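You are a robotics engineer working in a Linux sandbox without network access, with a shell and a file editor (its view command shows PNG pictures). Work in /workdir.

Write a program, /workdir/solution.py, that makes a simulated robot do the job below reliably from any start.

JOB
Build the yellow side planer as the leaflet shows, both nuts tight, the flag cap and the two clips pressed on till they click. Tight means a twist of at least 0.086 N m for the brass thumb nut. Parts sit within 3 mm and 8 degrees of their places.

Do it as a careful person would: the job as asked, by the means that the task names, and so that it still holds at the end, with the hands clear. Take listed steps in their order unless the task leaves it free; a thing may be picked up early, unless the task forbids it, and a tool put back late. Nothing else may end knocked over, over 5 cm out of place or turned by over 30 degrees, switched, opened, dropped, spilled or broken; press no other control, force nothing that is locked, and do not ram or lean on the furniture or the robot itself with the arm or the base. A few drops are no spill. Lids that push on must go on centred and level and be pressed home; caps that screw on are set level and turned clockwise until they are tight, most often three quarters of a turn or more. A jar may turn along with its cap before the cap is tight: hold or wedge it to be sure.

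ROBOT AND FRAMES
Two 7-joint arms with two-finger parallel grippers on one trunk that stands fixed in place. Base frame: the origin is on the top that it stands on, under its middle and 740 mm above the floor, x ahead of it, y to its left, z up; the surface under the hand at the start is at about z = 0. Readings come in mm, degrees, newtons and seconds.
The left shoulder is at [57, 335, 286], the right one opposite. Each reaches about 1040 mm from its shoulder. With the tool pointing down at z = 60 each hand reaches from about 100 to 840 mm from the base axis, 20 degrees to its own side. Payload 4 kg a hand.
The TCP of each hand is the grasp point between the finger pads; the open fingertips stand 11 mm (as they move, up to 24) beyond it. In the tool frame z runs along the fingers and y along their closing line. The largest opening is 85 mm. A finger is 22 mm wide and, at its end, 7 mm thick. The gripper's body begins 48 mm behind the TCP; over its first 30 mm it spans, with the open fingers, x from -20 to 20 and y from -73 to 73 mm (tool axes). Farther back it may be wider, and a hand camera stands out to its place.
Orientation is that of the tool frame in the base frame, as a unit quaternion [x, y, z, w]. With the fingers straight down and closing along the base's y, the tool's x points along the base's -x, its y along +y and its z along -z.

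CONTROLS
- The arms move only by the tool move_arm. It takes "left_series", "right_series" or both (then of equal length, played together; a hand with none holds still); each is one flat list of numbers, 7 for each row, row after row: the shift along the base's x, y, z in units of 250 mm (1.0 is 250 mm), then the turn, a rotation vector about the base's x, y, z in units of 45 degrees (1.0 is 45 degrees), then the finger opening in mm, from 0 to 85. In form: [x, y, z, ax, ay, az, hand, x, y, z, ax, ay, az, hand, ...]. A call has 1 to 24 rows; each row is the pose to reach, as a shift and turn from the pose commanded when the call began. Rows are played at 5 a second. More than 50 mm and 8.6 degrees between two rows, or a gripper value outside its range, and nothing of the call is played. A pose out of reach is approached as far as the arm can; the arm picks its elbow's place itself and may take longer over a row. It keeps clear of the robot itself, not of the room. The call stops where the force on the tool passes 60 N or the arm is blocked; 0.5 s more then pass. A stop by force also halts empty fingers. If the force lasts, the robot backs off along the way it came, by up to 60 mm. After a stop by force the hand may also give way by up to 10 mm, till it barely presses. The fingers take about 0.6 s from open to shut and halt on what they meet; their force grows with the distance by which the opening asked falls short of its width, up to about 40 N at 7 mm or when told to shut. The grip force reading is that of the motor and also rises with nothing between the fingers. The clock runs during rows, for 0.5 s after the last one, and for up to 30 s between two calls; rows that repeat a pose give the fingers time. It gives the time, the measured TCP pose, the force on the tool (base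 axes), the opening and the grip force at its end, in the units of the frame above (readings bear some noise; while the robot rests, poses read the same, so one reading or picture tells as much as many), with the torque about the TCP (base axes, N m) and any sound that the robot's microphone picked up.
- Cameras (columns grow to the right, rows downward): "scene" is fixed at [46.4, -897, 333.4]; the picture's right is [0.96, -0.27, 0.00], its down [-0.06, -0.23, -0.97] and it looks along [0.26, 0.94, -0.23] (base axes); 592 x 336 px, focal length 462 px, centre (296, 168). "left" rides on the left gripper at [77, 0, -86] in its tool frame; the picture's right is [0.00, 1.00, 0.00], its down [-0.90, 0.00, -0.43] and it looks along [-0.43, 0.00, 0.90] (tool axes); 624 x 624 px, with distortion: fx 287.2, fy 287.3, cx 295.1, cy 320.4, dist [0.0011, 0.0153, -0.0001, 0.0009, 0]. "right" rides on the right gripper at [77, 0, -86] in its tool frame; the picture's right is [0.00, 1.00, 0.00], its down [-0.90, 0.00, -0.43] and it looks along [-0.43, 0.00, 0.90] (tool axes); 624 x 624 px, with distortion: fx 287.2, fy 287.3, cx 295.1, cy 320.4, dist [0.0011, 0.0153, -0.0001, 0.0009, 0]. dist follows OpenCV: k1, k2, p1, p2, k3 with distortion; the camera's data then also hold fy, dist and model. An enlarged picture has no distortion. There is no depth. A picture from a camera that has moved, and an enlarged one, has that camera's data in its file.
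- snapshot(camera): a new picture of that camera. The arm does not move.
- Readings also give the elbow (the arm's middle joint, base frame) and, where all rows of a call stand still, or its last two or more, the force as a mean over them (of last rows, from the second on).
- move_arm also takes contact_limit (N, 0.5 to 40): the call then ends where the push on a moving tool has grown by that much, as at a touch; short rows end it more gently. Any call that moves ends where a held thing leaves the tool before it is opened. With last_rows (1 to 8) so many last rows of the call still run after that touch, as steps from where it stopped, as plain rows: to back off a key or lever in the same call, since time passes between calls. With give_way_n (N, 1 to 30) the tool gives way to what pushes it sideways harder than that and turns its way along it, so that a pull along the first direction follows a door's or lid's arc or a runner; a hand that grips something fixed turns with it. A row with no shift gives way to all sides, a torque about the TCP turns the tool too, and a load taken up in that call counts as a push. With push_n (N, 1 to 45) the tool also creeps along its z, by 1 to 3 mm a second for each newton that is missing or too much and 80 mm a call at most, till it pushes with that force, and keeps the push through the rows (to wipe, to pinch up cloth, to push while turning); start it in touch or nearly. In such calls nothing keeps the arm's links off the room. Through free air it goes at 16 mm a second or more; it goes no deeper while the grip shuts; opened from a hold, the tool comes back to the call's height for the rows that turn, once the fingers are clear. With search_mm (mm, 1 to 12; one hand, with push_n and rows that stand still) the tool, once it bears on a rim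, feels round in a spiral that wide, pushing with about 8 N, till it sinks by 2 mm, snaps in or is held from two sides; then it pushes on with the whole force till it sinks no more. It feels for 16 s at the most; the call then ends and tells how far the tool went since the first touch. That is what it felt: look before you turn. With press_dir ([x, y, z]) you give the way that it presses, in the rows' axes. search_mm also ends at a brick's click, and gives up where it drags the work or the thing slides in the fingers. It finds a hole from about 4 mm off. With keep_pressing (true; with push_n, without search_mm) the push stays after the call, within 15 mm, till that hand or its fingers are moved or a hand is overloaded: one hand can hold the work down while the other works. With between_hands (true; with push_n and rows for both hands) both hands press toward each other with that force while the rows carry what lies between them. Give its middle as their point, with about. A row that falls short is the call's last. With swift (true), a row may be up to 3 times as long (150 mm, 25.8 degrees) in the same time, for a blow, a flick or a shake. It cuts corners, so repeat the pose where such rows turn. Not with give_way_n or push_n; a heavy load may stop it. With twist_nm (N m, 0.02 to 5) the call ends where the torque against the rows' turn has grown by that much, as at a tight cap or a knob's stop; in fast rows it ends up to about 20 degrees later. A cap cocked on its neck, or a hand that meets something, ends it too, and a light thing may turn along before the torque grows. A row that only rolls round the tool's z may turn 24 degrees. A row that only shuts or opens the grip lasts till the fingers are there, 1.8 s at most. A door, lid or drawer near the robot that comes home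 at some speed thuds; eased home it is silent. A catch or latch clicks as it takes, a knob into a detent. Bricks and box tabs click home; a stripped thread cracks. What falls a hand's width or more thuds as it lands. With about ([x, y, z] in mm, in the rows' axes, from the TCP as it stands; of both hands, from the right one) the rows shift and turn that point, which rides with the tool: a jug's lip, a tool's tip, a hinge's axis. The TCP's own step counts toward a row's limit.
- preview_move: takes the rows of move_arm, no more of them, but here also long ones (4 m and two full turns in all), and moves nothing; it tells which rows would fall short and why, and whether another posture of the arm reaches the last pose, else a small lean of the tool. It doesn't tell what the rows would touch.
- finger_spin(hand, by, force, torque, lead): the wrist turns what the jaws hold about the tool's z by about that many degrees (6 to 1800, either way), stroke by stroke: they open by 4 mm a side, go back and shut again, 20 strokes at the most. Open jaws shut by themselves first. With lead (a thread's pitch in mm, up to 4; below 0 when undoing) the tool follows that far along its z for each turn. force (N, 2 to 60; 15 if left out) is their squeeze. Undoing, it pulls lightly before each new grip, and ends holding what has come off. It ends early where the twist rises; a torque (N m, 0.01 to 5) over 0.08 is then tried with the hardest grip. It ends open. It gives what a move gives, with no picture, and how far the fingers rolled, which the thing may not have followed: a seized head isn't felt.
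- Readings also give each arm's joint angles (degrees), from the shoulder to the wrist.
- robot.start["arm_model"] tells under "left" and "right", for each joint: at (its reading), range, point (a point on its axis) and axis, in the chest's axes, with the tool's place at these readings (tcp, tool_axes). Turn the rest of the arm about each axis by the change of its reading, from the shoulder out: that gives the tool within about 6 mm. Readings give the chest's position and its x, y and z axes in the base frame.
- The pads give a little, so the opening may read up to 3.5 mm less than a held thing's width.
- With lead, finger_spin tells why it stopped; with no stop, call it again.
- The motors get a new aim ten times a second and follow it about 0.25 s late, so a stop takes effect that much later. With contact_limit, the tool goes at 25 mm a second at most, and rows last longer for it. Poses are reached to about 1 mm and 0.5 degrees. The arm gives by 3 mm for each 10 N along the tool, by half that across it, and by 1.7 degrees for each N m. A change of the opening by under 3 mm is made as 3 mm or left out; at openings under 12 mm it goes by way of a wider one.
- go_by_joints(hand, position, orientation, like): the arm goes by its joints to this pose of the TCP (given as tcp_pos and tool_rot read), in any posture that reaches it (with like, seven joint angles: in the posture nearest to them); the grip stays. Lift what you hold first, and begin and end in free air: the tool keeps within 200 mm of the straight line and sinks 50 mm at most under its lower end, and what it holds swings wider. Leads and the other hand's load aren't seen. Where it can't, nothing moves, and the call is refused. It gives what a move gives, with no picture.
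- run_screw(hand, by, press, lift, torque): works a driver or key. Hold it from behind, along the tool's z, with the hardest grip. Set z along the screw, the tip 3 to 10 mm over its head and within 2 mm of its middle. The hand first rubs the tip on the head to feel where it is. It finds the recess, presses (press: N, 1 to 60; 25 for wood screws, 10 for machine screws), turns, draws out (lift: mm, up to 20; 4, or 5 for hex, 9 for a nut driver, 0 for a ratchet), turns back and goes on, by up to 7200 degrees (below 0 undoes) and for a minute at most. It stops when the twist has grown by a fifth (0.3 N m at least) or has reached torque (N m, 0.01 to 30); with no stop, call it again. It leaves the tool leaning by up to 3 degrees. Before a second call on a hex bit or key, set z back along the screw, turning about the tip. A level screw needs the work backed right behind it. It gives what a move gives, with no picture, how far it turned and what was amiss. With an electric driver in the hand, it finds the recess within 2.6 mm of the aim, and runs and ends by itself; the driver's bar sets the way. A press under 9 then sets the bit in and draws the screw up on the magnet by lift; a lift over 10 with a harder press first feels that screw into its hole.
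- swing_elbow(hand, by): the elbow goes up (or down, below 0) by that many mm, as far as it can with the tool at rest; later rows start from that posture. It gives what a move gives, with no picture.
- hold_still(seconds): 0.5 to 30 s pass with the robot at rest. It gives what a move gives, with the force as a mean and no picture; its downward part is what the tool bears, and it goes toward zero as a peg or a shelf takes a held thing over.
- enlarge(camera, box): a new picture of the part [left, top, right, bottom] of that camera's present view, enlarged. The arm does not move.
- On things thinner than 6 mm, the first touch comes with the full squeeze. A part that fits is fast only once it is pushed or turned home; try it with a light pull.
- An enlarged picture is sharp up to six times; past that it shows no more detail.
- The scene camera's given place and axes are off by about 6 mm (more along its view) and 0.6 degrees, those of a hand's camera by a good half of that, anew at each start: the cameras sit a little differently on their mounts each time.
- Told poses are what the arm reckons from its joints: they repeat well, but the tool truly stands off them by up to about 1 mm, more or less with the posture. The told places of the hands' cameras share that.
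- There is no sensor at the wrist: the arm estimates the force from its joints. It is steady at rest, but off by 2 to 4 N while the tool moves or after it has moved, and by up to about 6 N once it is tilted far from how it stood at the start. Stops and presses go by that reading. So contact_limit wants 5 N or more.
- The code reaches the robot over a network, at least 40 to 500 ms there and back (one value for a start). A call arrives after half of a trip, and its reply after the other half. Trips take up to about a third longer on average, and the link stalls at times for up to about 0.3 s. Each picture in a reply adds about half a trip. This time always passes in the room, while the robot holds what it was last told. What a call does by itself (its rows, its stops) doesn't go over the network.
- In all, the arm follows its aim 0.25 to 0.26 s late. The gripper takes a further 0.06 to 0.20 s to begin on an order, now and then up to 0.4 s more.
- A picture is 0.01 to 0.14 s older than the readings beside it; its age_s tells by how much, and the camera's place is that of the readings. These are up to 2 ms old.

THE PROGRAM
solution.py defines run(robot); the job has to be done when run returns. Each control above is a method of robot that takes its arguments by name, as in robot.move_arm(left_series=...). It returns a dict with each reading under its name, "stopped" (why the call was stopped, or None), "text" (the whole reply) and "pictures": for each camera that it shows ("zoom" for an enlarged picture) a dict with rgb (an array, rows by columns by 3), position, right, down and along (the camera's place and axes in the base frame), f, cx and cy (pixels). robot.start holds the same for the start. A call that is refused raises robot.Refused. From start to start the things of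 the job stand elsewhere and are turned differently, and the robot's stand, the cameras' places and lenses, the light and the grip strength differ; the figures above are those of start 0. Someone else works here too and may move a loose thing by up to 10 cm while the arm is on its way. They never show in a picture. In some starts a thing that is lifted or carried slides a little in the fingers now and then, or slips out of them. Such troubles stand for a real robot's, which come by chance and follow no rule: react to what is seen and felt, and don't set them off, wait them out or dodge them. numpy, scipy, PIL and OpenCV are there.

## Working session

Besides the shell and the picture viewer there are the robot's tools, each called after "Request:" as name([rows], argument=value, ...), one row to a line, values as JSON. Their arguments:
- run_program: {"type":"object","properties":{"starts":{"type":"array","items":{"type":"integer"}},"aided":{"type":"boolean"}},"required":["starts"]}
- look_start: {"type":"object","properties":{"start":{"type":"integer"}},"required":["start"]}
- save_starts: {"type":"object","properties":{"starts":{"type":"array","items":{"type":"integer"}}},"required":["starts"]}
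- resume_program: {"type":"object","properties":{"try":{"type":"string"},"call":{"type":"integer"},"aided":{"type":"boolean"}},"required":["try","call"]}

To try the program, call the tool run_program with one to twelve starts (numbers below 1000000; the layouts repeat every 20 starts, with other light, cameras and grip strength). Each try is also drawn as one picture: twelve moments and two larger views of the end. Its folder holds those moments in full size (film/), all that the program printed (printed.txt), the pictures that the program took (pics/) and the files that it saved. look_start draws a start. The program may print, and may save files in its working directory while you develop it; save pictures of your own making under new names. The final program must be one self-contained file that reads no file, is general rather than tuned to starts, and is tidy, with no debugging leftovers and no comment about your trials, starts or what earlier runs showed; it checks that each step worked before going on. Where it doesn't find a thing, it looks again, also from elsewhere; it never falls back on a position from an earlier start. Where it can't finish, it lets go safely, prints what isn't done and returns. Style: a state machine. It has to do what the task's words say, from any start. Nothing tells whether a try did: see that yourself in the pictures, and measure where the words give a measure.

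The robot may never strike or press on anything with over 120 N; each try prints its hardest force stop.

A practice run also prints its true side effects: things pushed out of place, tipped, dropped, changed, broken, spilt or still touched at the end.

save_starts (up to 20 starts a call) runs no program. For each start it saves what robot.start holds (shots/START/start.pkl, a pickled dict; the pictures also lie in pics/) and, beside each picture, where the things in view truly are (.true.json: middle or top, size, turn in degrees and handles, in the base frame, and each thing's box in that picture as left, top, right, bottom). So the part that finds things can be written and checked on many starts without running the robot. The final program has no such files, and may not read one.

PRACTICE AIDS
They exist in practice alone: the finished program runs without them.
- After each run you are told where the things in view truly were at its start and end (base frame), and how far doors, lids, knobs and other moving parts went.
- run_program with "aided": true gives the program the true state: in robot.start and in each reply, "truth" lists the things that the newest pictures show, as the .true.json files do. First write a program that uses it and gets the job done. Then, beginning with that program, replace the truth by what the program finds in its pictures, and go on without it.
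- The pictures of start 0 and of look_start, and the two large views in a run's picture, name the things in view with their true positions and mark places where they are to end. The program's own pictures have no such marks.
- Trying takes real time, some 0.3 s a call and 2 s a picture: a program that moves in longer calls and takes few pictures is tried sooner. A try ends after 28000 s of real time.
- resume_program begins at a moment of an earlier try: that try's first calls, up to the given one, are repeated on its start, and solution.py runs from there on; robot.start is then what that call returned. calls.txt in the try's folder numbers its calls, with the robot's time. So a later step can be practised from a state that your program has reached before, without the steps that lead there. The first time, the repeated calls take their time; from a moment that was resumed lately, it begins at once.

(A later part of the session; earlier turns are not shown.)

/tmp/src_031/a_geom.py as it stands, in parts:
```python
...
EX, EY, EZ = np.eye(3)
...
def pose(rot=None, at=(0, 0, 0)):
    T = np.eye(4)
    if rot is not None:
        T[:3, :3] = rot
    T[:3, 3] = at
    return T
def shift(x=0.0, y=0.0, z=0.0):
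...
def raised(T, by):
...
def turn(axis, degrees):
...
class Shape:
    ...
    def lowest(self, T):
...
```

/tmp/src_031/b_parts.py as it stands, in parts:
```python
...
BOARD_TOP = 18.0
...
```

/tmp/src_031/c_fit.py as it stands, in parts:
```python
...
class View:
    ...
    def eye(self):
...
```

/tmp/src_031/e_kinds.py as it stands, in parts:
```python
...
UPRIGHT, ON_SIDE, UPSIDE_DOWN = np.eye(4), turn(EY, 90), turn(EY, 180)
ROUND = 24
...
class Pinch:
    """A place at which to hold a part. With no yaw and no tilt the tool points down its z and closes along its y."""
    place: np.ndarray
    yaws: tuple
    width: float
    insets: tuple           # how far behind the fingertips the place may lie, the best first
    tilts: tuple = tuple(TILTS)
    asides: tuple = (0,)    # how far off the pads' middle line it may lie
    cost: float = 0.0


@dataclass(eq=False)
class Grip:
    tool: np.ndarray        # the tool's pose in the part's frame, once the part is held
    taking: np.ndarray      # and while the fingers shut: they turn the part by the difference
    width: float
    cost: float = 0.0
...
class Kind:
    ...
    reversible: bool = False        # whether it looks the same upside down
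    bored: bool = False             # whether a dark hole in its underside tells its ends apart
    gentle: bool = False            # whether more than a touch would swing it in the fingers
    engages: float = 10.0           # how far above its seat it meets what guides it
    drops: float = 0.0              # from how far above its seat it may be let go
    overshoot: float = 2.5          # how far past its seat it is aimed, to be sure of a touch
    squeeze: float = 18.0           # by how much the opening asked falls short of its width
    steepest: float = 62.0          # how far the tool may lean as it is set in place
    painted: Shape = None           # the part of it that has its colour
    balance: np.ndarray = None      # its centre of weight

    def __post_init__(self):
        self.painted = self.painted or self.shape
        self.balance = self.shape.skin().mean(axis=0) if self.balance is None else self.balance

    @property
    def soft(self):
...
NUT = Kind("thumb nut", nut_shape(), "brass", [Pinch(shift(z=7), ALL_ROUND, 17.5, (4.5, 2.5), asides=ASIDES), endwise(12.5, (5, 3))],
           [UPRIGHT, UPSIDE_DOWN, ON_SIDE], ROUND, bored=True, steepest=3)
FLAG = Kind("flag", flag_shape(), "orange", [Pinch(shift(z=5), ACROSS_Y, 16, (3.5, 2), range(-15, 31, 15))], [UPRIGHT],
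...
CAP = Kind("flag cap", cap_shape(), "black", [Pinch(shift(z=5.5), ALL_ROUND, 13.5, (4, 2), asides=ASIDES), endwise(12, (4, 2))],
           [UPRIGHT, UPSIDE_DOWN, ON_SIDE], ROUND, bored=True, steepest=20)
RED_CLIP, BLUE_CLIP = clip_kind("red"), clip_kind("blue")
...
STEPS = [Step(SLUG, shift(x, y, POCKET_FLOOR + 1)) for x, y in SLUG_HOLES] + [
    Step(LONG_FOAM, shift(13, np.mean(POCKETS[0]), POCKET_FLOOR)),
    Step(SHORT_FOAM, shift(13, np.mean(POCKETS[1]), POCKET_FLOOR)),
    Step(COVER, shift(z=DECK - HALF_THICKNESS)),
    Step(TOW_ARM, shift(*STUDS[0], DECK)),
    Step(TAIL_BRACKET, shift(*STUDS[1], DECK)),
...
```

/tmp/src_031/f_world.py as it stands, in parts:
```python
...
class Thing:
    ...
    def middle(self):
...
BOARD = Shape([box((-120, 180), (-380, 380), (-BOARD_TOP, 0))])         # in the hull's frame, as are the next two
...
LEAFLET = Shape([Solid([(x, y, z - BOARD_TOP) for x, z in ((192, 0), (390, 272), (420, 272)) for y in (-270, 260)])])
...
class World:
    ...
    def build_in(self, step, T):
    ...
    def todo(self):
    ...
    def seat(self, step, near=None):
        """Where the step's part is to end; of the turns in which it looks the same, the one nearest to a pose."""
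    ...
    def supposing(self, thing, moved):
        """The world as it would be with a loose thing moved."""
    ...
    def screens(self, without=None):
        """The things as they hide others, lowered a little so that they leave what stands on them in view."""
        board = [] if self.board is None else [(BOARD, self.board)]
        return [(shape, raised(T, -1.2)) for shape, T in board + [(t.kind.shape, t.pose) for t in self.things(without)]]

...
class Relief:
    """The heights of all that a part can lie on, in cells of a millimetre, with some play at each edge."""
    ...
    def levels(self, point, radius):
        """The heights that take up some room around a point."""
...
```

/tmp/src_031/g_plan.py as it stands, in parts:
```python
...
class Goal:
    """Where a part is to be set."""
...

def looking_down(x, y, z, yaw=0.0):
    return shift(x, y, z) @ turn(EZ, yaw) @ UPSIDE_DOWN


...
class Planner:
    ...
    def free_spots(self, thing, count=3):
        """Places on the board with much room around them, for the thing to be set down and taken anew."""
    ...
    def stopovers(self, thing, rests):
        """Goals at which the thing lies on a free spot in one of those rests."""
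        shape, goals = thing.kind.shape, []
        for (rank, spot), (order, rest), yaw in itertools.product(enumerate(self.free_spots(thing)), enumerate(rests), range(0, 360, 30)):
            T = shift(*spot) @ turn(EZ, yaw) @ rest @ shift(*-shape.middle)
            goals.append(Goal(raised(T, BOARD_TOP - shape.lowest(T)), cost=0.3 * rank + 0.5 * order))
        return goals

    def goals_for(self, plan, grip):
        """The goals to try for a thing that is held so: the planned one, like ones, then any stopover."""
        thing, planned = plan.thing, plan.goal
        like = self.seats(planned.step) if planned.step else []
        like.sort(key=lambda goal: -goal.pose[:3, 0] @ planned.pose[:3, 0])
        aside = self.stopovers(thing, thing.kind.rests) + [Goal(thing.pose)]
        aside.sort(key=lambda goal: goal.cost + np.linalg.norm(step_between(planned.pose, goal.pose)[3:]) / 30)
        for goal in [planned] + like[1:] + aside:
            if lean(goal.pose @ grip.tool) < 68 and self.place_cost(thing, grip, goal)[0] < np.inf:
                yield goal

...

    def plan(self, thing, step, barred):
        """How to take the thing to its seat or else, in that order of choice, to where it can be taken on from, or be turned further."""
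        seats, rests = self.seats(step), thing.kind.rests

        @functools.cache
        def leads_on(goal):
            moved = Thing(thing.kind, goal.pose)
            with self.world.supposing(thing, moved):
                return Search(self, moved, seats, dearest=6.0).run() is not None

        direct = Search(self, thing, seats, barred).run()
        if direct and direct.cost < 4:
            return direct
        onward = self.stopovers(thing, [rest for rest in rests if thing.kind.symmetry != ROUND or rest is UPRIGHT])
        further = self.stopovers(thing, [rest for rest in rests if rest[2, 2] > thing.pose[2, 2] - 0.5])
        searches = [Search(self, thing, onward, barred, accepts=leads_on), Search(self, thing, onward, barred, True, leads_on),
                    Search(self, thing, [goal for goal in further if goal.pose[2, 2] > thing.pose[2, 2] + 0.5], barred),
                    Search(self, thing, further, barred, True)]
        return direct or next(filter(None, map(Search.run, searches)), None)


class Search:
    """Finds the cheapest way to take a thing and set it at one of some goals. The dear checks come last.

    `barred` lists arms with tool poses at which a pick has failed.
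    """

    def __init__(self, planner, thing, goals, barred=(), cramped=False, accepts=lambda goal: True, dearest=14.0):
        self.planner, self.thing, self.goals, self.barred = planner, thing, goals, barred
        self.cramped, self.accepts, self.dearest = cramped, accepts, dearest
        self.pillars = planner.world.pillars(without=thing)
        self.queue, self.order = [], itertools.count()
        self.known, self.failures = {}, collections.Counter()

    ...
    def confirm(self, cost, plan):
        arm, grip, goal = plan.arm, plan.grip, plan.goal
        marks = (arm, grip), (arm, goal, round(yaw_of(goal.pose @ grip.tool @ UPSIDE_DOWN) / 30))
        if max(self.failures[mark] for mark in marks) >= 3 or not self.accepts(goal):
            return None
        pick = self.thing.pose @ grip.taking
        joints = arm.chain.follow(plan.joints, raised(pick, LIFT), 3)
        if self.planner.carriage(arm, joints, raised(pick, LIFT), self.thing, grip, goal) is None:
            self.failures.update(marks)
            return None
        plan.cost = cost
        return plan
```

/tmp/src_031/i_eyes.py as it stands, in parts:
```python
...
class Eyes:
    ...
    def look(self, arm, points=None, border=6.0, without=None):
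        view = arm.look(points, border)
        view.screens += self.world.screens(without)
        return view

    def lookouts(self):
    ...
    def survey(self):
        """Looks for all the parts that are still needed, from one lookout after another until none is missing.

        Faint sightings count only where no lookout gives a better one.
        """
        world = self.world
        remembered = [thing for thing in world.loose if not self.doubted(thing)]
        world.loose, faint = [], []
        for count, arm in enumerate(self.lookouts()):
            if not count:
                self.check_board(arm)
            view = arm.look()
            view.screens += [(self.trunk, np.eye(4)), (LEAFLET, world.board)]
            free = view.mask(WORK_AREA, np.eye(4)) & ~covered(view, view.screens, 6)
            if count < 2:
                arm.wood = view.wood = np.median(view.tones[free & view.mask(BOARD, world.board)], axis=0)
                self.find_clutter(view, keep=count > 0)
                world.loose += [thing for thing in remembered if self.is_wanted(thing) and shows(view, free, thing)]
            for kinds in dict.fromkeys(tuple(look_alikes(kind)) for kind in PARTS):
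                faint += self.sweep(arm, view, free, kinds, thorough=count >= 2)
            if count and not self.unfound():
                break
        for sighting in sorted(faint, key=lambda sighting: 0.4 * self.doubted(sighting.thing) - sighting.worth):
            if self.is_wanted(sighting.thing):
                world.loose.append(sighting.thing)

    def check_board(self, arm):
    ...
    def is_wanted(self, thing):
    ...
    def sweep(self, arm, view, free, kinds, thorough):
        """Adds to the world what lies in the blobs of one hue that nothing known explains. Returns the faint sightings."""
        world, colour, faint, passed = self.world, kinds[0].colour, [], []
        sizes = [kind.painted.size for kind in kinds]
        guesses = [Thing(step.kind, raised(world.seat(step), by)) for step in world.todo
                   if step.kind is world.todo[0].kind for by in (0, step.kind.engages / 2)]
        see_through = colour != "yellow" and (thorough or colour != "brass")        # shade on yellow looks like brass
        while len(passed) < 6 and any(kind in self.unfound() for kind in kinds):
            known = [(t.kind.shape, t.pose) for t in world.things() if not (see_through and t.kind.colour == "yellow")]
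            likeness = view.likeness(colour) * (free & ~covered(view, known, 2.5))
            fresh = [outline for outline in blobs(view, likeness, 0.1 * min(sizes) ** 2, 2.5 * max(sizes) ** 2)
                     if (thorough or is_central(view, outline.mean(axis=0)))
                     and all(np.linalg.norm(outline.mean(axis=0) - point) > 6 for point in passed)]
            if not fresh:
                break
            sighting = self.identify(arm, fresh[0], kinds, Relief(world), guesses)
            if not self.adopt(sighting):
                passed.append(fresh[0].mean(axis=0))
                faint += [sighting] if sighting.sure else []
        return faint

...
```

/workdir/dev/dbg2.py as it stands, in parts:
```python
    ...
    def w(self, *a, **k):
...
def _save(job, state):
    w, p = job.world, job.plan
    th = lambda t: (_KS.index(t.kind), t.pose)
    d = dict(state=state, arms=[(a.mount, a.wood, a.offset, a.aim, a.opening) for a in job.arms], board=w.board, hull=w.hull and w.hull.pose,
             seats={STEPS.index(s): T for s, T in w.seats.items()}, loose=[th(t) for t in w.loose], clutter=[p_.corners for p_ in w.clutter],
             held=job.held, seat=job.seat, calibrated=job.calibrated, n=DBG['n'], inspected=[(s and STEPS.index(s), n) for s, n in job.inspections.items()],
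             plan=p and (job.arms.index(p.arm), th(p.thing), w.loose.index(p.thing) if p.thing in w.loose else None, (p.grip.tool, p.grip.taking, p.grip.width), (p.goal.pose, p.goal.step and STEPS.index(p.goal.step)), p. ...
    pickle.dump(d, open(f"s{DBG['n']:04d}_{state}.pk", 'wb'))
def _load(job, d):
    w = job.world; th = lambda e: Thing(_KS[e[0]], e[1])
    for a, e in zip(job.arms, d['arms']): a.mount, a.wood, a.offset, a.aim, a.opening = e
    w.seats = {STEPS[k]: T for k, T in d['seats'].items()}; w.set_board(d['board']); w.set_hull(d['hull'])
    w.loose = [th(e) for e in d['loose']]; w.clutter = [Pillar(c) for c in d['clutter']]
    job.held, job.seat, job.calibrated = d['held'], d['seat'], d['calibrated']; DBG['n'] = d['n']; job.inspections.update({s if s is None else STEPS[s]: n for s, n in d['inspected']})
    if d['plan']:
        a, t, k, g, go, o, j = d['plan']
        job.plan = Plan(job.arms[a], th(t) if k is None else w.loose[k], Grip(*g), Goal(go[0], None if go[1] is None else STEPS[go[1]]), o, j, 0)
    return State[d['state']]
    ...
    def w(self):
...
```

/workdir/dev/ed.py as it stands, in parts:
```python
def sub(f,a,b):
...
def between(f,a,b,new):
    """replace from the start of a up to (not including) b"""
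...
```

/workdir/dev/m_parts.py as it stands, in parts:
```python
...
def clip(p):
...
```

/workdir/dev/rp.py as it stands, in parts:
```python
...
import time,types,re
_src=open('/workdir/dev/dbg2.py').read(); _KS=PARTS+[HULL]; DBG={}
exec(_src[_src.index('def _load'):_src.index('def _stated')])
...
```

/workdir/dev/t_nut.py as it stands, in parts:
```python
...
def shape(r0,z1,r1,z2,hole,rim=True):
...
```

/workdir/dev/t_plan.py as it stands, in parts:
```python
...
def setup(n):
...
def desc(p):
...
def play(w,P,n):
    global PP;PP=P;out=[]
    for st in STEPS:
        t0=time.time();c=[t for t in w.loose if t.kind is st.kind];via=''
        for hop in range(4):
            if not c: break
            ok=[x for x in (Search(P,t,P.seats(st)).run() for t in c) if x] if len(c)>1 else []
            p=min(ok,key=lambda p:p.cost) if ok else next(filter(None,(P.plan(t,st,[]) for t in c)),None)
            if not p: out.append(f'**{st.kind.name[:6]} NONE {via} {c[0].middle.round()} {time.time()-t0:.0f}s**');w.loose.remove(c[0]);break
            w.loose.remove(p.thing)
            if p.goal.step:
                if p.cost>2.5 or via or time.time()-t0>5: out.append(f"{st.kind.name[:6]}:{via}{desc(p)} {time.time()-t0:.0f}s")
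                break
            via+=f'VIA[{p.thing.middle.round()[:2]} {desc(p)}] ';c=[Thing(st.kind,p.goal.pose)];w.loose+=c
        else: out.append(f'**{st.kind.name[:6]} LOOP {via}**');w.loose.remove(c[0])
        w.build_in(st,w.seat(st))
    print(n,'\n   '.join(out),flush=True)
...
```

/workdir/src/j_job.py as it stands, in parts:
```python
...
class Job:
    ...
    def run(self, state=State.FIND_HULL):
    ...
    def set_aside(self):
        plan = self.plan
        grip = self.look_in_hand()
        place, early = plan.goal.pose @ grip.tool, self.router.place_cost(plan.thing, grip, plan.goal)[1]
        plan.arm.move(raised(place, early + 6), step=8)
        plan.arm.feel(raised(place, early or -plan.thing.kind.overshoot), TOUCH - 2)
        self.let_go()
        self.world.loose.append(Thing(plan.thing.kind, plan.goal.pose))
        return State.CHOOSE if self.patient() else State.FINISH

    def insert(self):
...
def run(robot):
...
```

View /workdir/v/a.jpg

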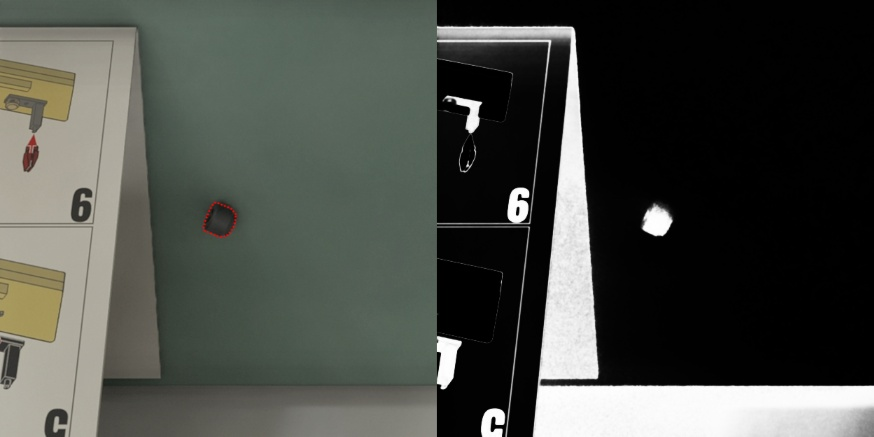

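```bash
cd /workdir; cat > /tmp/e2.py <<'E'
import sys; sys.path.insert(0,'dev')
from ed import *
sub('src/f_world.py','''        board = [] if self.board is None else [(BOARD, self.board)]
''','''        board = [] if self.board is None else [(BOARD, self.board), (LEAFLET, self.board)]
''')
sub('src/i_eyes.py','''        view.screens += self.world.screens(without)
        return view
''','''        view.screens += [(self.trunk, np.eye(4))] + self.world.screens(without)
        return view
''')
sub('src/i_eyes.py','''            if self.is_wanted(sighting.thing):
                world.loose.append(sighting.thing)
''','''            if self.is_wanted(sighting.thing) and (sighting.sure or sighting.thing.kind is world.todo[0].kind):
                world.loose.append(sighting.thing)
''')
sub('src/i_eyes.py','''faint += [sighting] if sighting.sure else []''','''faint += [sighting] if sighting.likely else []''')
sub('src/e_kinds.py','''    painted: Shape = None  ''','''    tips: tuple = (0,)              # how far off a rest it may be let go, to tip into it
    painted: Shape = None  ''')
sub('src/e_kinds.py','''ROUND, bored=True, steepest=3)''','''ROUND, bored=True, steepest=3, tips=(0, 20, 32))''')
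sub('src/e_kinds.py','''ROUND, bored=True, steepest=20)''','''ROUND, bored=True, steepest=20, tips=(0, 20, 32))''')
sub('src/g_plan.py','''    cost: float = 0.0

    @property
    def engages''','''    cost: float = 0.0
    landing: np.ndarray = None  # where it comes to rest

    def __post_init__(self):
        self.landing = self.pose if self.landing is None else self.landing

    @property
    def engages''')
between('src/g_plan.py','''        """Goals at which the thing lies on a free spot in one of those rests."""''','''    def goals_for''','''        """Goals at which the thing lies on a free spot in one of those rests, or tips into one that is more upright than it is."""
        def laid(T):
            T = T @ shift(*-thing.kind.shape.middle)
            return raised(T, BOARD_TOP - thing.kind.shape.lowest(T))

        goals = []
        for (rank, spot), (order, rest) in itertools.product(enumerate(self.free_spots(thing)), enumerate(rests)):
            for tip, yaw in itertools.product(thing.kind.tips if rights(rest, thing) else (0,), range(0, 360, 30)):
                T = shift(*spot) @ turn(EZ, yaw) @ rest
                goals.append(Goal(laid(T @ turn(EY, tip)), cost=0.3 * rank + 0.5 * order + tip / 40, landing=laid(T)))
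        return goals

''')
sub('src/g_plan.py','''def looking_down(''','''def rights(rest, thing):
    """Whether the thing would be more upright in that rest."""
    return rest[2, 2] > thing.pose[2, 2] + 0.5


def looking_down(''')
between('src/g_plan.py','''    def plan(self, thing, step, barred):''','''class Search:''','''    def plan(self, thing, step, barred):
        """How to take the thing to its seat or else to a stopover: one from which it gets there, or one that brings it nearer to that."""
        kind, seats = thing.kind, self.seats(step)

        def righted(thing):
            return self.stopovers(thing, [rest for rest in kind.rests if rights(rest, thing)])

        def leads_to(goals_of):
            @functools.cache
            def accepts(goal):
                moved = Thing(kind, goal.landing)
                with self.world.supposing(thing, moved):
                    return Search(self, moved, goals_of(moved), dearest=6.0).run() is not None
            return accepts

        def stopover(goals, accepts=None):
            return Search(self, thing, goals, barred, False, accepts).run() or Search(self, thing, goals, barred, True, accepts).run()

        direct = Search(self, thing, seats, barred).run()
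        onward = self.stopovers(thing, [rest for rest in kind.rests if kind.symmetry != ROUND or rest is UPRIGHT])
        alike = self.stopovers(thing, [rest for rest in kind.rests if abs(rest[2, 2] - thing.pose[2, 2]) <= 0.5])
        return (direct or stopover(onward, leads_to(lambda _: seats)) or stopover(righted(thing))
                or righted(thing) and stopover(alike, leads_to(righted)) or stopover(alike))


''')
sub('src/g_plan.py','''cramped=False, accepts=lambda goal: True, dearest=14.0):''','''cramped=False, accepts=None, dearest=14.0):''')
sub('src/g_plan.py''','''>= 3 or not self.accepts(goal):''','''>= 3 or self.accepts and not self.accepts(goal):''')
sub('src/j_job.py','''Thing(plan.thing.kind, plan.goal.pose))''','''Thing(plan.thing.kind, plan.goal.landing))''')
sub('dev/t_plan.py','''c=[Thing(st.kind,p.goal.pose)]''','''c=[Thing(st.kind,p.goal.landing)]''')
sub('dev/dbg2.py','''(p.goal.pose, p.goal.step and STEPS.index(p.goal.step))''','''(p.goal.pose, p.goal.step and STEPS.index(p.goal.step), p.goal.landing)''')
sub('dev/dbg2.py','''else STEPS[go[1]]), o, j, 0)''','''else STEPS[go[1]], 0, go[2] if len(go) > 2 else None), o, j, 0)''')
E
python3 /tmp/e2.py; python3 dev/t_id.py 031_start115 510 cap 629 284 8; cat > dev/t_flip.py <<'E'
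# plan chains for a small part put in odd poses
from t_plan import *
import t_plan
rng=np.random.default_rng(int(sys.argv[1]))
for trial in range(int(sys.argv[2])):
    n=int(rng.integers(20)); w,arms,P=setup(n); t_plan.PP=P
    kind=[CAP,NUT,CAP][trial%3]; st=next(s for s in STEPS if s.kind is kind)
    for s in STEPS[:STEPS.index(st)]:
        w.loose.remove(next(t for t in w.loose if t.kind is s.kind)); w.build_in(s,w.seat(s))
    w.loose.remove(next(t for t in w.loose if t.kind is kind))
    rel=Relief(w)
    while 1:
        x,y=rng.uniform(130,480),rng.uniform(-450,380); a=[90,180][int(rng.random()<.35)]
        T=shift(x,y,0)@turn(EZ,rng.uniform(0,360) if a==90 else 0)@turn(EY,a)@shift(*-kind.shape.middle)
        lv=rel.levels(np.array([x,y]),11)
        if len(lv)==1: break
    t=Thing(kind,raised(T,lv[0]-kind.shape.lowest(T))); w.loose.append(t); out=f'{n} {kind.name} {a} {t.middle.round()} '
    for hop in range(5):
        t0=time.time(); p=P.plan(t,st,[])
        if not p: out+=f'**NONE {time.time()-t0:.0f}s'; break
        out+=f'[{desc(p)} ->{np.degrees(np.arccos(np.clip(p.goal.pose[2,2],-1,1))):.0f} {time.time()-t0:.0f}s] '
        if p.goal.step: break
        w.loose.remove(t); t=Thing(kind,p.goal.landing); w.loose.append(t)
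    print(out,flush=True)
E
(python3 dev/t_flip.py 1 14 > /tmp/f1.txt 2>&1 &  python3 dev/t_flip.py 2 14 > /tmp/f2.txt 2>&1; wait); cat /tmp/f1.txt /tmp/f2.txt
```

```text
flag cap [629.  284.5   6.9] [-1. -0. -0.] s0.82 f0.73 v1.00 w1.81
Traceback (most recent call last):
  File "/workdir/dev/t_flip.py", line 9, in <module>
    w.loose.remove(next(t for t in w.loose if t.kind is s.kind)); w.build_in(s,w.seat(s))
                   ~~~~^^^^^^^^^^^^^^^^^^^^^^^^^^^^^^^^^^^^^^^^
StopIteration
Traceback (most recent call last):
  File "/workdir/dev/t_flip.py", line 9, in <module>
    w.loose.remove(next(t for t in w.loose if t.kind is s.kind)); w.build_in(s,w.seat(s))
                   ~~~~^^^^^^^^^^^^^^^^^^^^^^^^^^^^^^^^^^^^^^^^
StopIteration
```

```bash
cd /workdir; python3 - <<'E'
s=open('dev/t_flip.py').read()
s=s.replace("w.loose.remove(next(t for t in w.loose if t.kind is s.kind)); w.build_in","[w.loose.remove(t) for t in [t for t in w.loose if t.kind is s.kind][:1]]; w.build_in").replace("    w.loose.remove(next(t for t in w.loose if t.kind is kind))","    [w.loose.remove(t) for t in [t for t in w.loose if t.kind is kind][:1]]")
open('dev/t_flip.py','w').write(s)
E
(timeout 550 python3 dev/t_flip.py 1 14 > /tmp/f1.txt 2>&1 &  timeout 550 python3 dev/t_flip.py 2 14 > /tmp/f2.txt 2>&1; wait); cat /tmp/f1.txt /tmp/f2.txt
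```

```text
Traceback (most recent call last):
  File "/workdir/dev/t_flip.py", line 15, in <module>
    lv=rel.levels(np.array([x,y]),11)
  File "/workdir/src/f_world.py", line 162, in levels
    around = np.vstack([ring(*point, radius * share) for share in (0.1, 0.4, 0.7, 1.0)])
                        ~~~~^^^^^^^^^^^^^^^^^^^^^^^^
TypeError: ring() missing 1 required positional argument: 'radius'
Traceback (most recent call last):
  File "/workdir/dev/t_flip.py", line 15, in <module>
    lv=rel.levels(np.array([x,y]),11)
  File "/workdir/src/f_world.py", line 162, in levels
    around = np.vstack([ring(*point, radius * share) for share in (0.1, 0.4, 0.7, 1.0)])
                        ~~~~^^^^^^^^^^^^^^^^^^^^^^^^
TypeError: ring() missing 1 required positional argument: 'radius'
```

```bash
cd /workdir; sed -i 's/np.array(\[x,y\]),11/np.array([x,y,0]),11/' dev/t_flip.py
(timeout 550 python3 dev/t_flip.py 1 14 > /tmp/f1.txt 2>&1 &  timeout 550 python3 dev/t_flip.py 2 14 > /tmp/f2.txt 2>&1; wait); cat /tmp/f1.txt /tmp/f2.txt
```

```text
9 flag cap 90 [ 463. -330.   25.] [r c2.5 l10/48 w14/26 g0.2 ->32 2s] [l c0.3 l0/0 w14/26 g0.2 ->0 1s] 
10 thumb nut 90 [278. 237.  27.] [r c2.9 l10/48 w18/30 g0.0 ->32 3s] [l c0.3 l0/0 w18/30 g0.2 ->0 2s] 
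1 flag cap 180 [ 271. -281.   24.] [r c3.3 l20/38 w14/26 g0.2 ->122 2s] [l c2.6 l10/48 w14/26 g0.2 ->32 4s] [l c0.3 l0/0 w14/26 g0.2 ->0 1s] 
0 flag cap 90 [467. 152.  25.] [l c2.5 l10/48 w14/26 g0.2 ->32 2s] [l c0.3 l0/0 w14/26 g0.2 ->0 1s] 
14 thumb nut 180 [469. -22.  24.] [r c3.7 l10/48 w18/30 g0.2 ->122 2s] [l c2.2 l20/38 w18/30 g0.2 ->32 3s] [l c0.3 l0/0 w18/30 g0.2 ->0 2s] 
3 flag cap 90 [348. 195.  25.] [l c2.6 l10/48 w14/26 g0.2 ->32 3s] [l c0.3 l0/0 w14/26 g0.2 ->0 1s] 
8 flag cap 180 [315. -69.  51.] [r c3.6 l30/28 w14/26 g0.2 ->122 1s] [l c2.6 l10/48 w14/26 g0.2 ->32 1s] [l c0.3 l0/0 w14/26 g0.2 ->0 1s] 
0 thumb nut 90 [354. 258.  27.] [l c2.2 l10/48 w18/30 g0.0 ->32 3s] [l c0.3 l0/0 w18/30 g0.2 ->0 2s] 
6 flag cap 90 [308. -26.  52.] [l c0.9 l10/10 w14/26 g0.0 ->90 9s] [l c2.5 l10/48 w14/26 g0.2 ->32 2s] [l c0.3 l0/0 w14/26 g0.2 ->0 1s] 
16 flag cap 90 [417. 117.  25.] [l c2.5 l10/48 w14/26 g0.2 ->32 2s] [l c0.3 l0/0 w14/26 g0.2 ->0 1s] 
11 thumb nut 90 [ 197. -382.    9.] [l c4.0 l10/10 w12/24 g2.0 ->90 6s] [l c2.4 l20/38 w18/30 g0.2 ->32 9s] [l c0.3 l0/0 w18/30 g0.2 ->0 2s] 
16 flag cap 180 [437. -58.  24.] [r c3.4 l20/38 w14/26 g0.2 ->122 2s] [l c2.6 l10/48 w14/26 g0.2 ->32 3s] [l c0.3 l0/0 w14/26 g0.2 ->0 1s] 
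18 flag cap 90 [356. 148.  25.] [l c2.5 l10/48 w14/26 g0.2 ->32 2s] [l c0.3 l0/0 w14/26 g0.2 ->0 1s] 
0 thumb nut 90 [183. -50.   9.] [l c3.6 l10/48 w18/30 g1.0 ->32 5s] [l c0.3 l0/0 w18/30 g0.2 ->0 2s] 
16 flag cap 180 [234. 226.  24.] [l c3.3 l20/38 w14/26 g0.2 ->122 3s] [l c2.5 l10/48 w14/26 g0.2 ->32 2s] [l c0.3 l0/0 w14/26 g0.2 ->0 1s] 
5 thumb nut 180 [340. 155.  24.] [l c3.9 l10/48 w18/22 g0.2 ->122 2s] [l c2.3 l20/38 w18/30 g0.2 ->32 9s] [l c0.3 l0/0 w18/30 g0.2 ->0 2s] 
17 flag cap 90 [226.  96.  25.] [r c2.4 l10/48 w14/26 g0.2 ->32 2s] [l c0.3 l0/0 w14/26 g0.2 ->0 1s] 
1 flag cap 90 [469. 117.  25.] [l c2.5 l10/48 w14/26 g0.2 ->32 2s] [l c0.3 l0/0 w14/26 g0.2 ->0 1s] 
6 thumb nut 90 [453. -59.  27.] [r c2.1 l10/48 w18/30 g0.0 ->32 3s] [l c0.3 l0/0 w18/30 g0.2 ->0 2s] 
6 flag cap 90 [ 167. -282.    7.] [l c1.8 l20/20 w14/26 g0.2 ->90 7s] [l c2.4 l10/48 w14/26 g0.2 ->32 2s] [l c0.3 l0/0 w14/26 g0.2 ->0 1s] 
9 flag cap 90 [432. -86.  25.] [r c2.8 l10/48 w14/26 g0.2 ->32 2s] [l c0.3 l0/0 w14/26 g0.2 ->0 1s] 
16 thumb nut 90 [420. -37.  27.] [r c2.2 l10/48 w18/30 g0.0 ->32 5s] [l c0.3 l0/0 w18/30 g0.2 ->0 2s] 
15 flag cap 90 [265. 358.  25.] [l c3.5 l37/21 w14/26 g0.9 ->32 2s] [l c0.3 l0/0 w14/26 g0.2 ->0 1s] 
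10 flag cap 180 [ 273. -287.   24.] [r c3.3 l20/38 w14/26 g0.2 ->122 2s] [l c2.6 l10/48 w14/26 g0.2 ->32 3s] [l c0.3 l0/0 w14/26 g0.2 ->0 1s] 
9 thumb nut 180 [ 341. -357.   24.] [r c3.3 l10/48 w18/30 g0.2 ->122 2s] [l c2.2 l20/38 w18/30 g0.2 ->32 3s] [l c0.3 l0/0 w18/30 g0.2 ->0 2s] 
3 flag cap 90 [ 422. -367.   25.] [r c2.8 l10/48 w14/26 g0.2 ->32 2s] [l c0.3 l0/0 w14/26 g0.2 ->0 1s] 
12 flag cap 180 [371.  11.  24.] [r c3.2 l10/48 w14/26 e1 g0.2 ->122 3s] [l c2.5 l10/48 w14/26 g0.2 ->32 2s] [l c0.3 l0/0 w14/26 g0.2 ->0 1s] 
12 thumb nut 90 [234. 320.  27.] [l c2.3 l20/38 w18/30 g0.2 ->32 3s] [l c0.3 l0/0 w18/30 g0.2 ->0 2s] 
```

```bash
cd /workdir; cat > /tmp/e3.py <<'E'
import sys; sys.path.insert(0,'dev')
from ed import *
sub('src/e_kinds.py','''steepest=3, tips=(0, 20, 32))''','''steepest=3, tips=(0, 16, 32))''')
sub('src/e_kinds.py','''steepest=20, tips=(0, 20, 32))''','''steepest=20, tips=(0, 16, 32))''')
sub('src/e_kinds.py','''# how far off a rest it may be let go, to tip into it''','''# how far off upright it may be let go, to tip onto its foot''')
sub('src/g_plan.py','''            for tip, yaw in itertools.product(thing.kind.tips if rights(rest, thing) else (0,), range(0, 360, 30)):
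''','''            tips = thing.kind.tips[:None if rest is UPRIGHT else 2] if rights(rest, thing) else (0,)
            for tip, yaw in itertools.product(tips, range(0, 360, 30)):
''')
E
python3 /tmp/e3.py; sed -n '/== red clip/,$p' runs/031_start116/log.txt | grep -E '^==|confirm|inhand|^[A-Z_]+:|surveyed|feel|single|id#.*red' | cut -c1-200 | head -60
```

```text
== red clip[ 148.3 -239.3    6.8] up[-1.   0.  -0.1] l c6.1 lean 19/20 w42/47 g4.0 VIA [385.6 121.   25.9] up[-1.  0.  0.] skew 6s
   confirm#437 red clip[ 147.8 -239.9    6.9] up[-1.   0.  -0.1] s0.93 f0.72 v0.90 w2.05 d[ 0.  -0.5  0.  -0.1 -0.  -1.3]
   feel#439 free d[-0.5  0.3 -0.5 -0.  -0.   0.1] F[-0.6  0.7  1.3]
GRASP: the fingers did not shut on the red clip
   id#451 red clip[ 143.5 -248.     7.6] up[-1.  0. -0.] s0.94 f0.95 v0.98 w2.29 0.7s
   id#458 red clip[ 144.4 -248.9    7.6] up[-1.  0. -0.] s0.86 f0.90 v0.77 w2.15 1.0s
   id#471 red clip[ 143.4 -248.     7.6] up[-1.  0. -0.] s0.94 f0.88 v0.96 w2.17 0.7s
   id#478 red clip[ 144.7 -248.6    7.6] up[-1.  0. -0.] s0.92 f0.87 v0.92 w2.13 0.9s
   surveyed; missing {} clutter 1
== NO PLAN red clip 22s
CHOOSE: the red clip lies where no hand can take it
   id#486 red clip[ 143.1 -248.2    7.6] up[-1.  0. -0.] s0.93 f0.95 v0.98 w2.25 1.0s
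   id#493 red clip[ 144.6 -248.7    7.6] up[-1.  0. -0.] s0.86 f0.91 v0.81 w2.12 1.0s
   id#506 red clip[ 143.3 -248.2    7.6] up[-1.  0. -0.] s0.94 f0.87 v0.96 w2.17 0.9s
   id#513 red clip[ 144.6 -248.6    7.6] up[-1.  0. -0.] s0.92 f0.87 v0.92 w2.14 1.0s
   surveyed; missing {} clutter 1
== red clip[ 143.1 -248.2    7.6] up[-1.  0. -0.] l c9.4 lean 28/20 w16/24 g3.8 VIA [385.6 121.   25.9] up[-1.  0.  0.] skew 14s
   single red clip[ 143.7 -248.2    7.6] up[-1.  0. -0.] s0.91 f0.96 v0.65 w1.90 -> pair 2.0s
   confirm#520 red clip[ 143.6 -248.4    7.3] up[-1.  0. -0.] s0.89 f0.94 v0.98 w2.17 d[ 0.4 -0.2 -0.2  0.1  0.1 -0.1]
== NO PLAN red clip 24s
CHOOSE: the red clip lies where no hand can take it
   id#529 red clip[ 143.3 -248.     7.5] up[-1.  0. -0.] s0.92 f0.95 v0.98 w2.25 0.8s
   id#536 red clip[ 144.1 -248.5    7.6] up[-1.  0. -0.] s0.84 f0.90 v0.79 w2.13 1.0s
   id#549 red clip[ 143.3 -248.3    7.6] up[-1.  0. -0.] s0.94 f0.88 v0.96 w2.17 0.8s
   id#556 red clip[ 144.6 -248.7    7.5] up[-1.  0. -0.] s0.93 f0.86 v0.93 w2.13 1.0s
   surveyed; missing {} clutter 1
== NO PLAN red clip 25s
CHOOSE: the red clip lies where no hand can take it
   id#564 red clip[ 143.4 -248.     7.6] up[-1.  0. -0.] s0.93 f0.95 v0.98 w2.14 0.8s
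   id#571 red clip[ 144.4 -248.4    7.6] up[-1.  0. -0.] s0.85 f0.91 v0.82 w2.13 1.1s
   id#584 red clip[ 143.5 -249.1    7.6] up[-1.  0. -0.] s0.94 f0.88 v0.96 w2.17 0.9s
   id#591 red clip[ 144.7 -248.8    7.5] up[-1.  0. -0.] s0.94 f0.86 v0.92 w2.13 1.1s
   surveyed; missing {} clutter 1
== NO PLAN red clip 24s
CHOOSE: the red clip lies where no hand can take it
   id#599 red clip[ 143.1 -248.2    7.6] up[-1.  0. -0.] s0.91 f0.95 v0.98 w2.25 0.8s
   id#606 red clip[ 144.  -248.3    7.6] up[-1.  0. -0.] s0.83 f0.91 v0.80 w2.14 1.0s
   id#619 red clip[ 143.7 -248.1    7.6] up[-1.  0. -0.] s0.95 f0.88 v0.96 w2.18 0.8s
   id#626 red clip[ 144.7 -248.7    7.5] up[-1.  0. -0.] s0.94 f0.87 v0.92 w2.14 1.0s
   surveyed; missing {} clutter 1
== red clip[ 143.1 -248.2    7.6] up[-1.  0. -0.] l c9.4 lean 28/20 w16/24 g3.8 VIA [385.6 121.   25.9] up[-1.  0.  0.] skew 14s
   single red clip[ 143.3 -248.2    7.6] up[-1.  0. -0.] s0.91 f0.96 v0.65 w1.89 -> pair 1.8s
   confirm#633 red clip[ 143.4 -248.5    6.5] up[-1.   0.  -0.1] s0.91 f0.94 v0.98 w2.13 d[ 0.5 -0.2 -0.5  2.4 -0.4 -0.3]
   feel#635 free d[-0.5  0.1 -0.1 -0.2 -0.2 -0. ] F[-0.5  2.1 -0.9]
   inhand#638 d[ 0.1 -0.1  0.  -0.2  0.   0.4] s0.67 n178 w16.1 0.8s
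   inhand#643 d[ 2.3  0.  -1.6 -0.6  6.6  1.7] s0.79 n159 w16.1 0.8s
   feel#645 hit d[-0.3 -0.7  3.5  0.2 -0.2 -0. ] F[0.5 1.8 1.4]
== red clip[385.6 100.1  25.9] up[-1.  0.  0.] l c3.5 lean 37/53 w15/27 g0.2   1s
   confirm#651 red clip[385.4  98.1  26. ] up[-1. -0.  0.] s0.85 f0.98 v1.00 w2.27 d[ 0.7 -2.1  0.1 -0.   0.  -2.8]
   feel#653 free d[-0.1  0.5 -0.7  0.  -0.1  0.3] F[-0.4  1.8 -1.2]
   inhand#656 d[-0.3  0.   0.6  0.2  1.4 -0.2] s0.93 n148 w15.1 0.1s
   inhand#660 d[-0.1 -0.   0.4 -0.   0.8  0. ] s0.96 n146 w14.8 0.1s
   feel#662 hit d[ 1.  -0.3  4.6  0.1 -0.1  0.1] F[0.2 0.9 0. ]
   inhand#663 d[-0.1  0.   0.2 -0.   0.2  0. ] s0.96 n147 w14.8 0.1s
== blue clip[ 232.8 -515.1   26.3] up[-1. -0.  0.] r c0.3 lean 10/10 w15/27 g0.0 VIA [403.7  89.7  25.9] up[-1.  0.  0.]  1s
   confirm#678 blue clip[ 234.9 -517.7   26.1] up[-1. -0.  0.] s0.87 f0.88 v1.00 w2.20 d[ 2.2 -2.5 -0.1 -0.1 -0.1  0.2]
   feel#680 free d[ 0.2  0.2 -0.7  0.1 -0.1 -0.1] F[ 0.8 -1.  -0.4]
   inhand#683 d[ 0.1  0.1  0.4 -0.   1.4 -0.1] s0.94 n181 w16.1 0.1s
   inhand#686 d[-0.1 -0.   0.1 -0.   0.2 -0. ] s0.94 n186 w16.1 0.1s
   feel#688 hit d[ 0.2  0.1  3.6 -0.  -0.3 -0.3] F[0.2 0.7 0.4]
```

```bash
cd /workdir; python3 dev/m.py 600 3 031_start116:437,450r,451,520,633,638
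```

```text
[ WARN:0@0.071] global loadsave.cpp:275 findDecoder imread_('/workdir/runs/031_start116/v0520.png'): can't open/read file: check file path/integrity
Traceback (most recent call last):
  File "/workdir/dev/m.py", line 9, in <module>
    if not o: im=(255*(im/255.)**.6).astype('u1')
                       ~~^~~~~
TypeError: unsupported operand type(s) for /: 'NoneType' and 'float'
```

View /workdir/v/m.jpg

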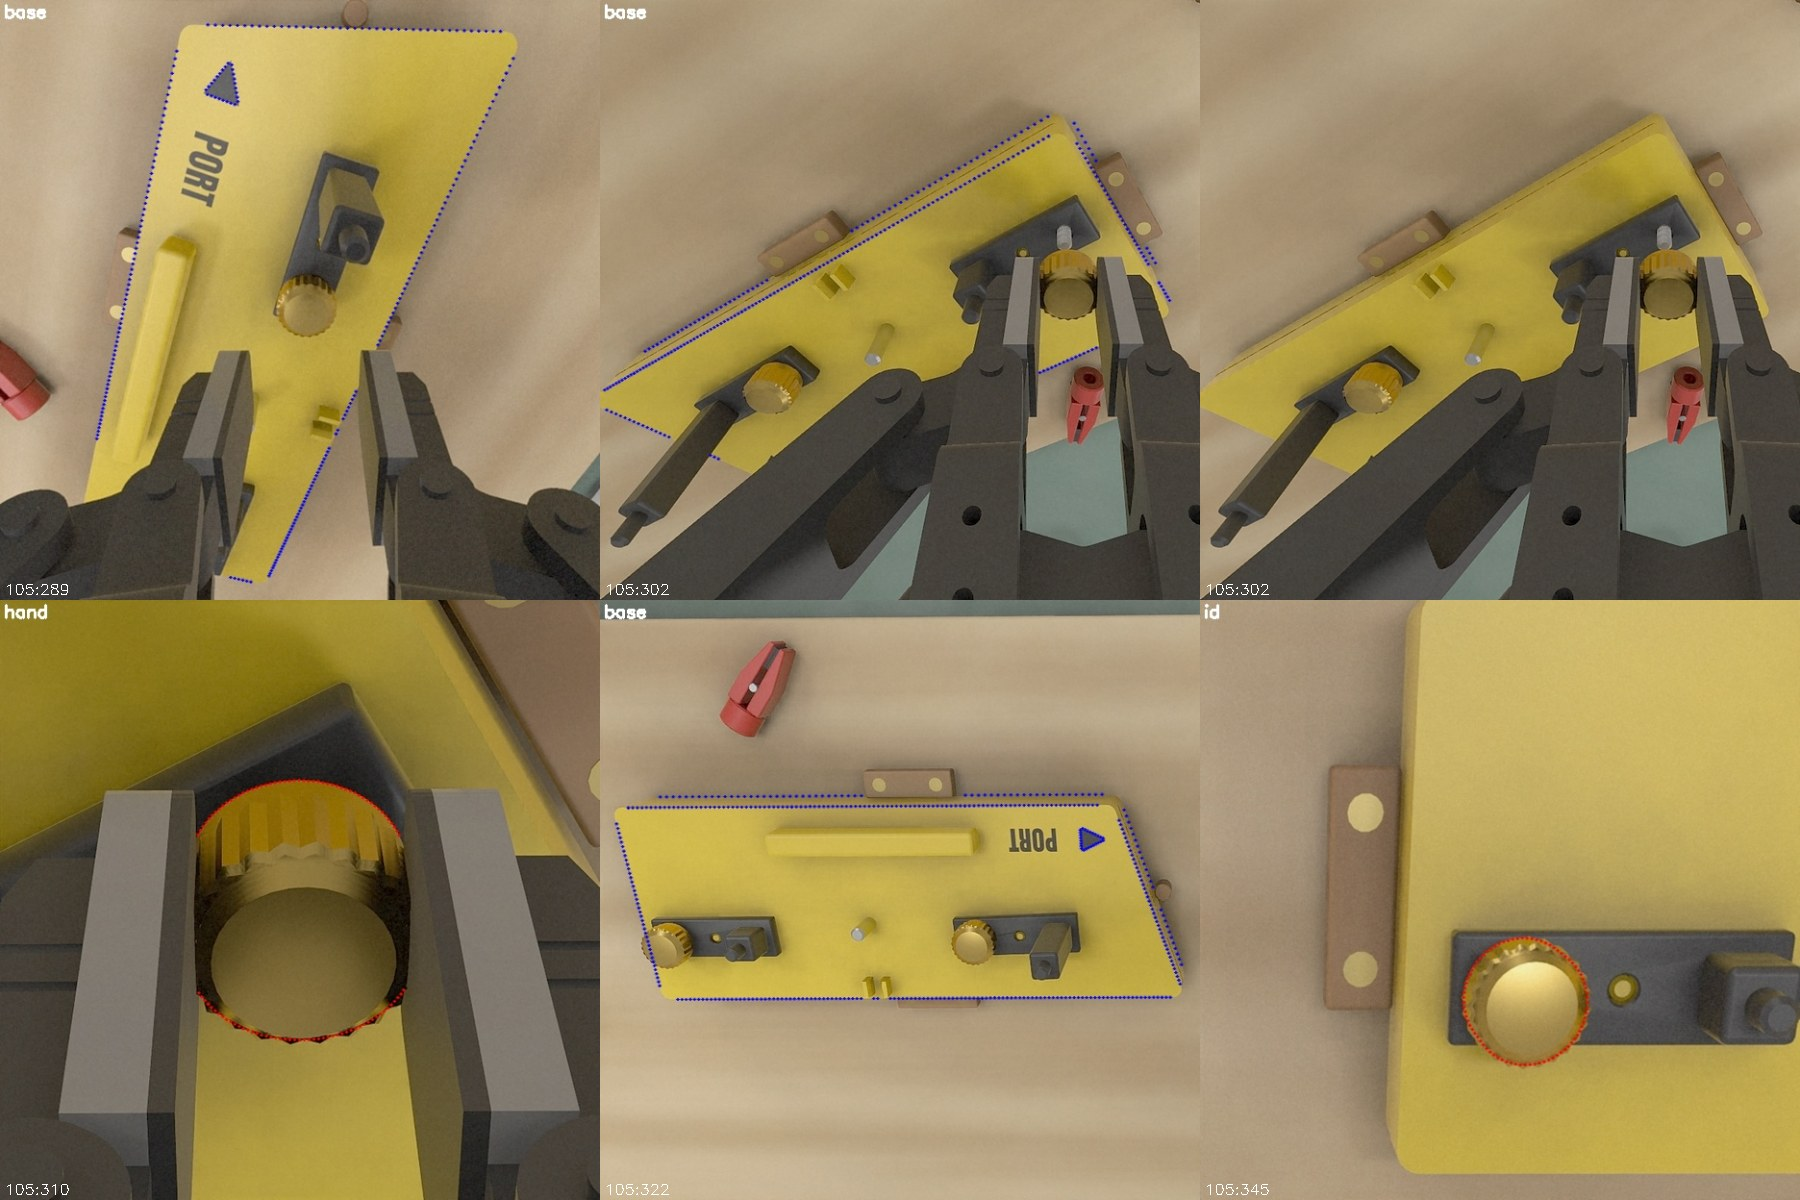

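```bash
cd /workdir; ls runs/031_start116/ | grep -E '^[ov]0(43[5-9]|44[0-9]|45[01]|51[5-9]|63[0-8])' | grep -v pk | tr '\n' ' '; python3 dev/m.py 480 2 031_start116:437,450r,451,638
```

```text
o0437_pre.jpg o0445_base.jpg o0451_id.jpg o0519_pre.jpg o0632_pre.jpg o0638_hand.jpg v0437.png v0445.png v0446.png v0450.png v0451.png v0517.png v0519.png v0630.png v0632.png v0638.png 
```

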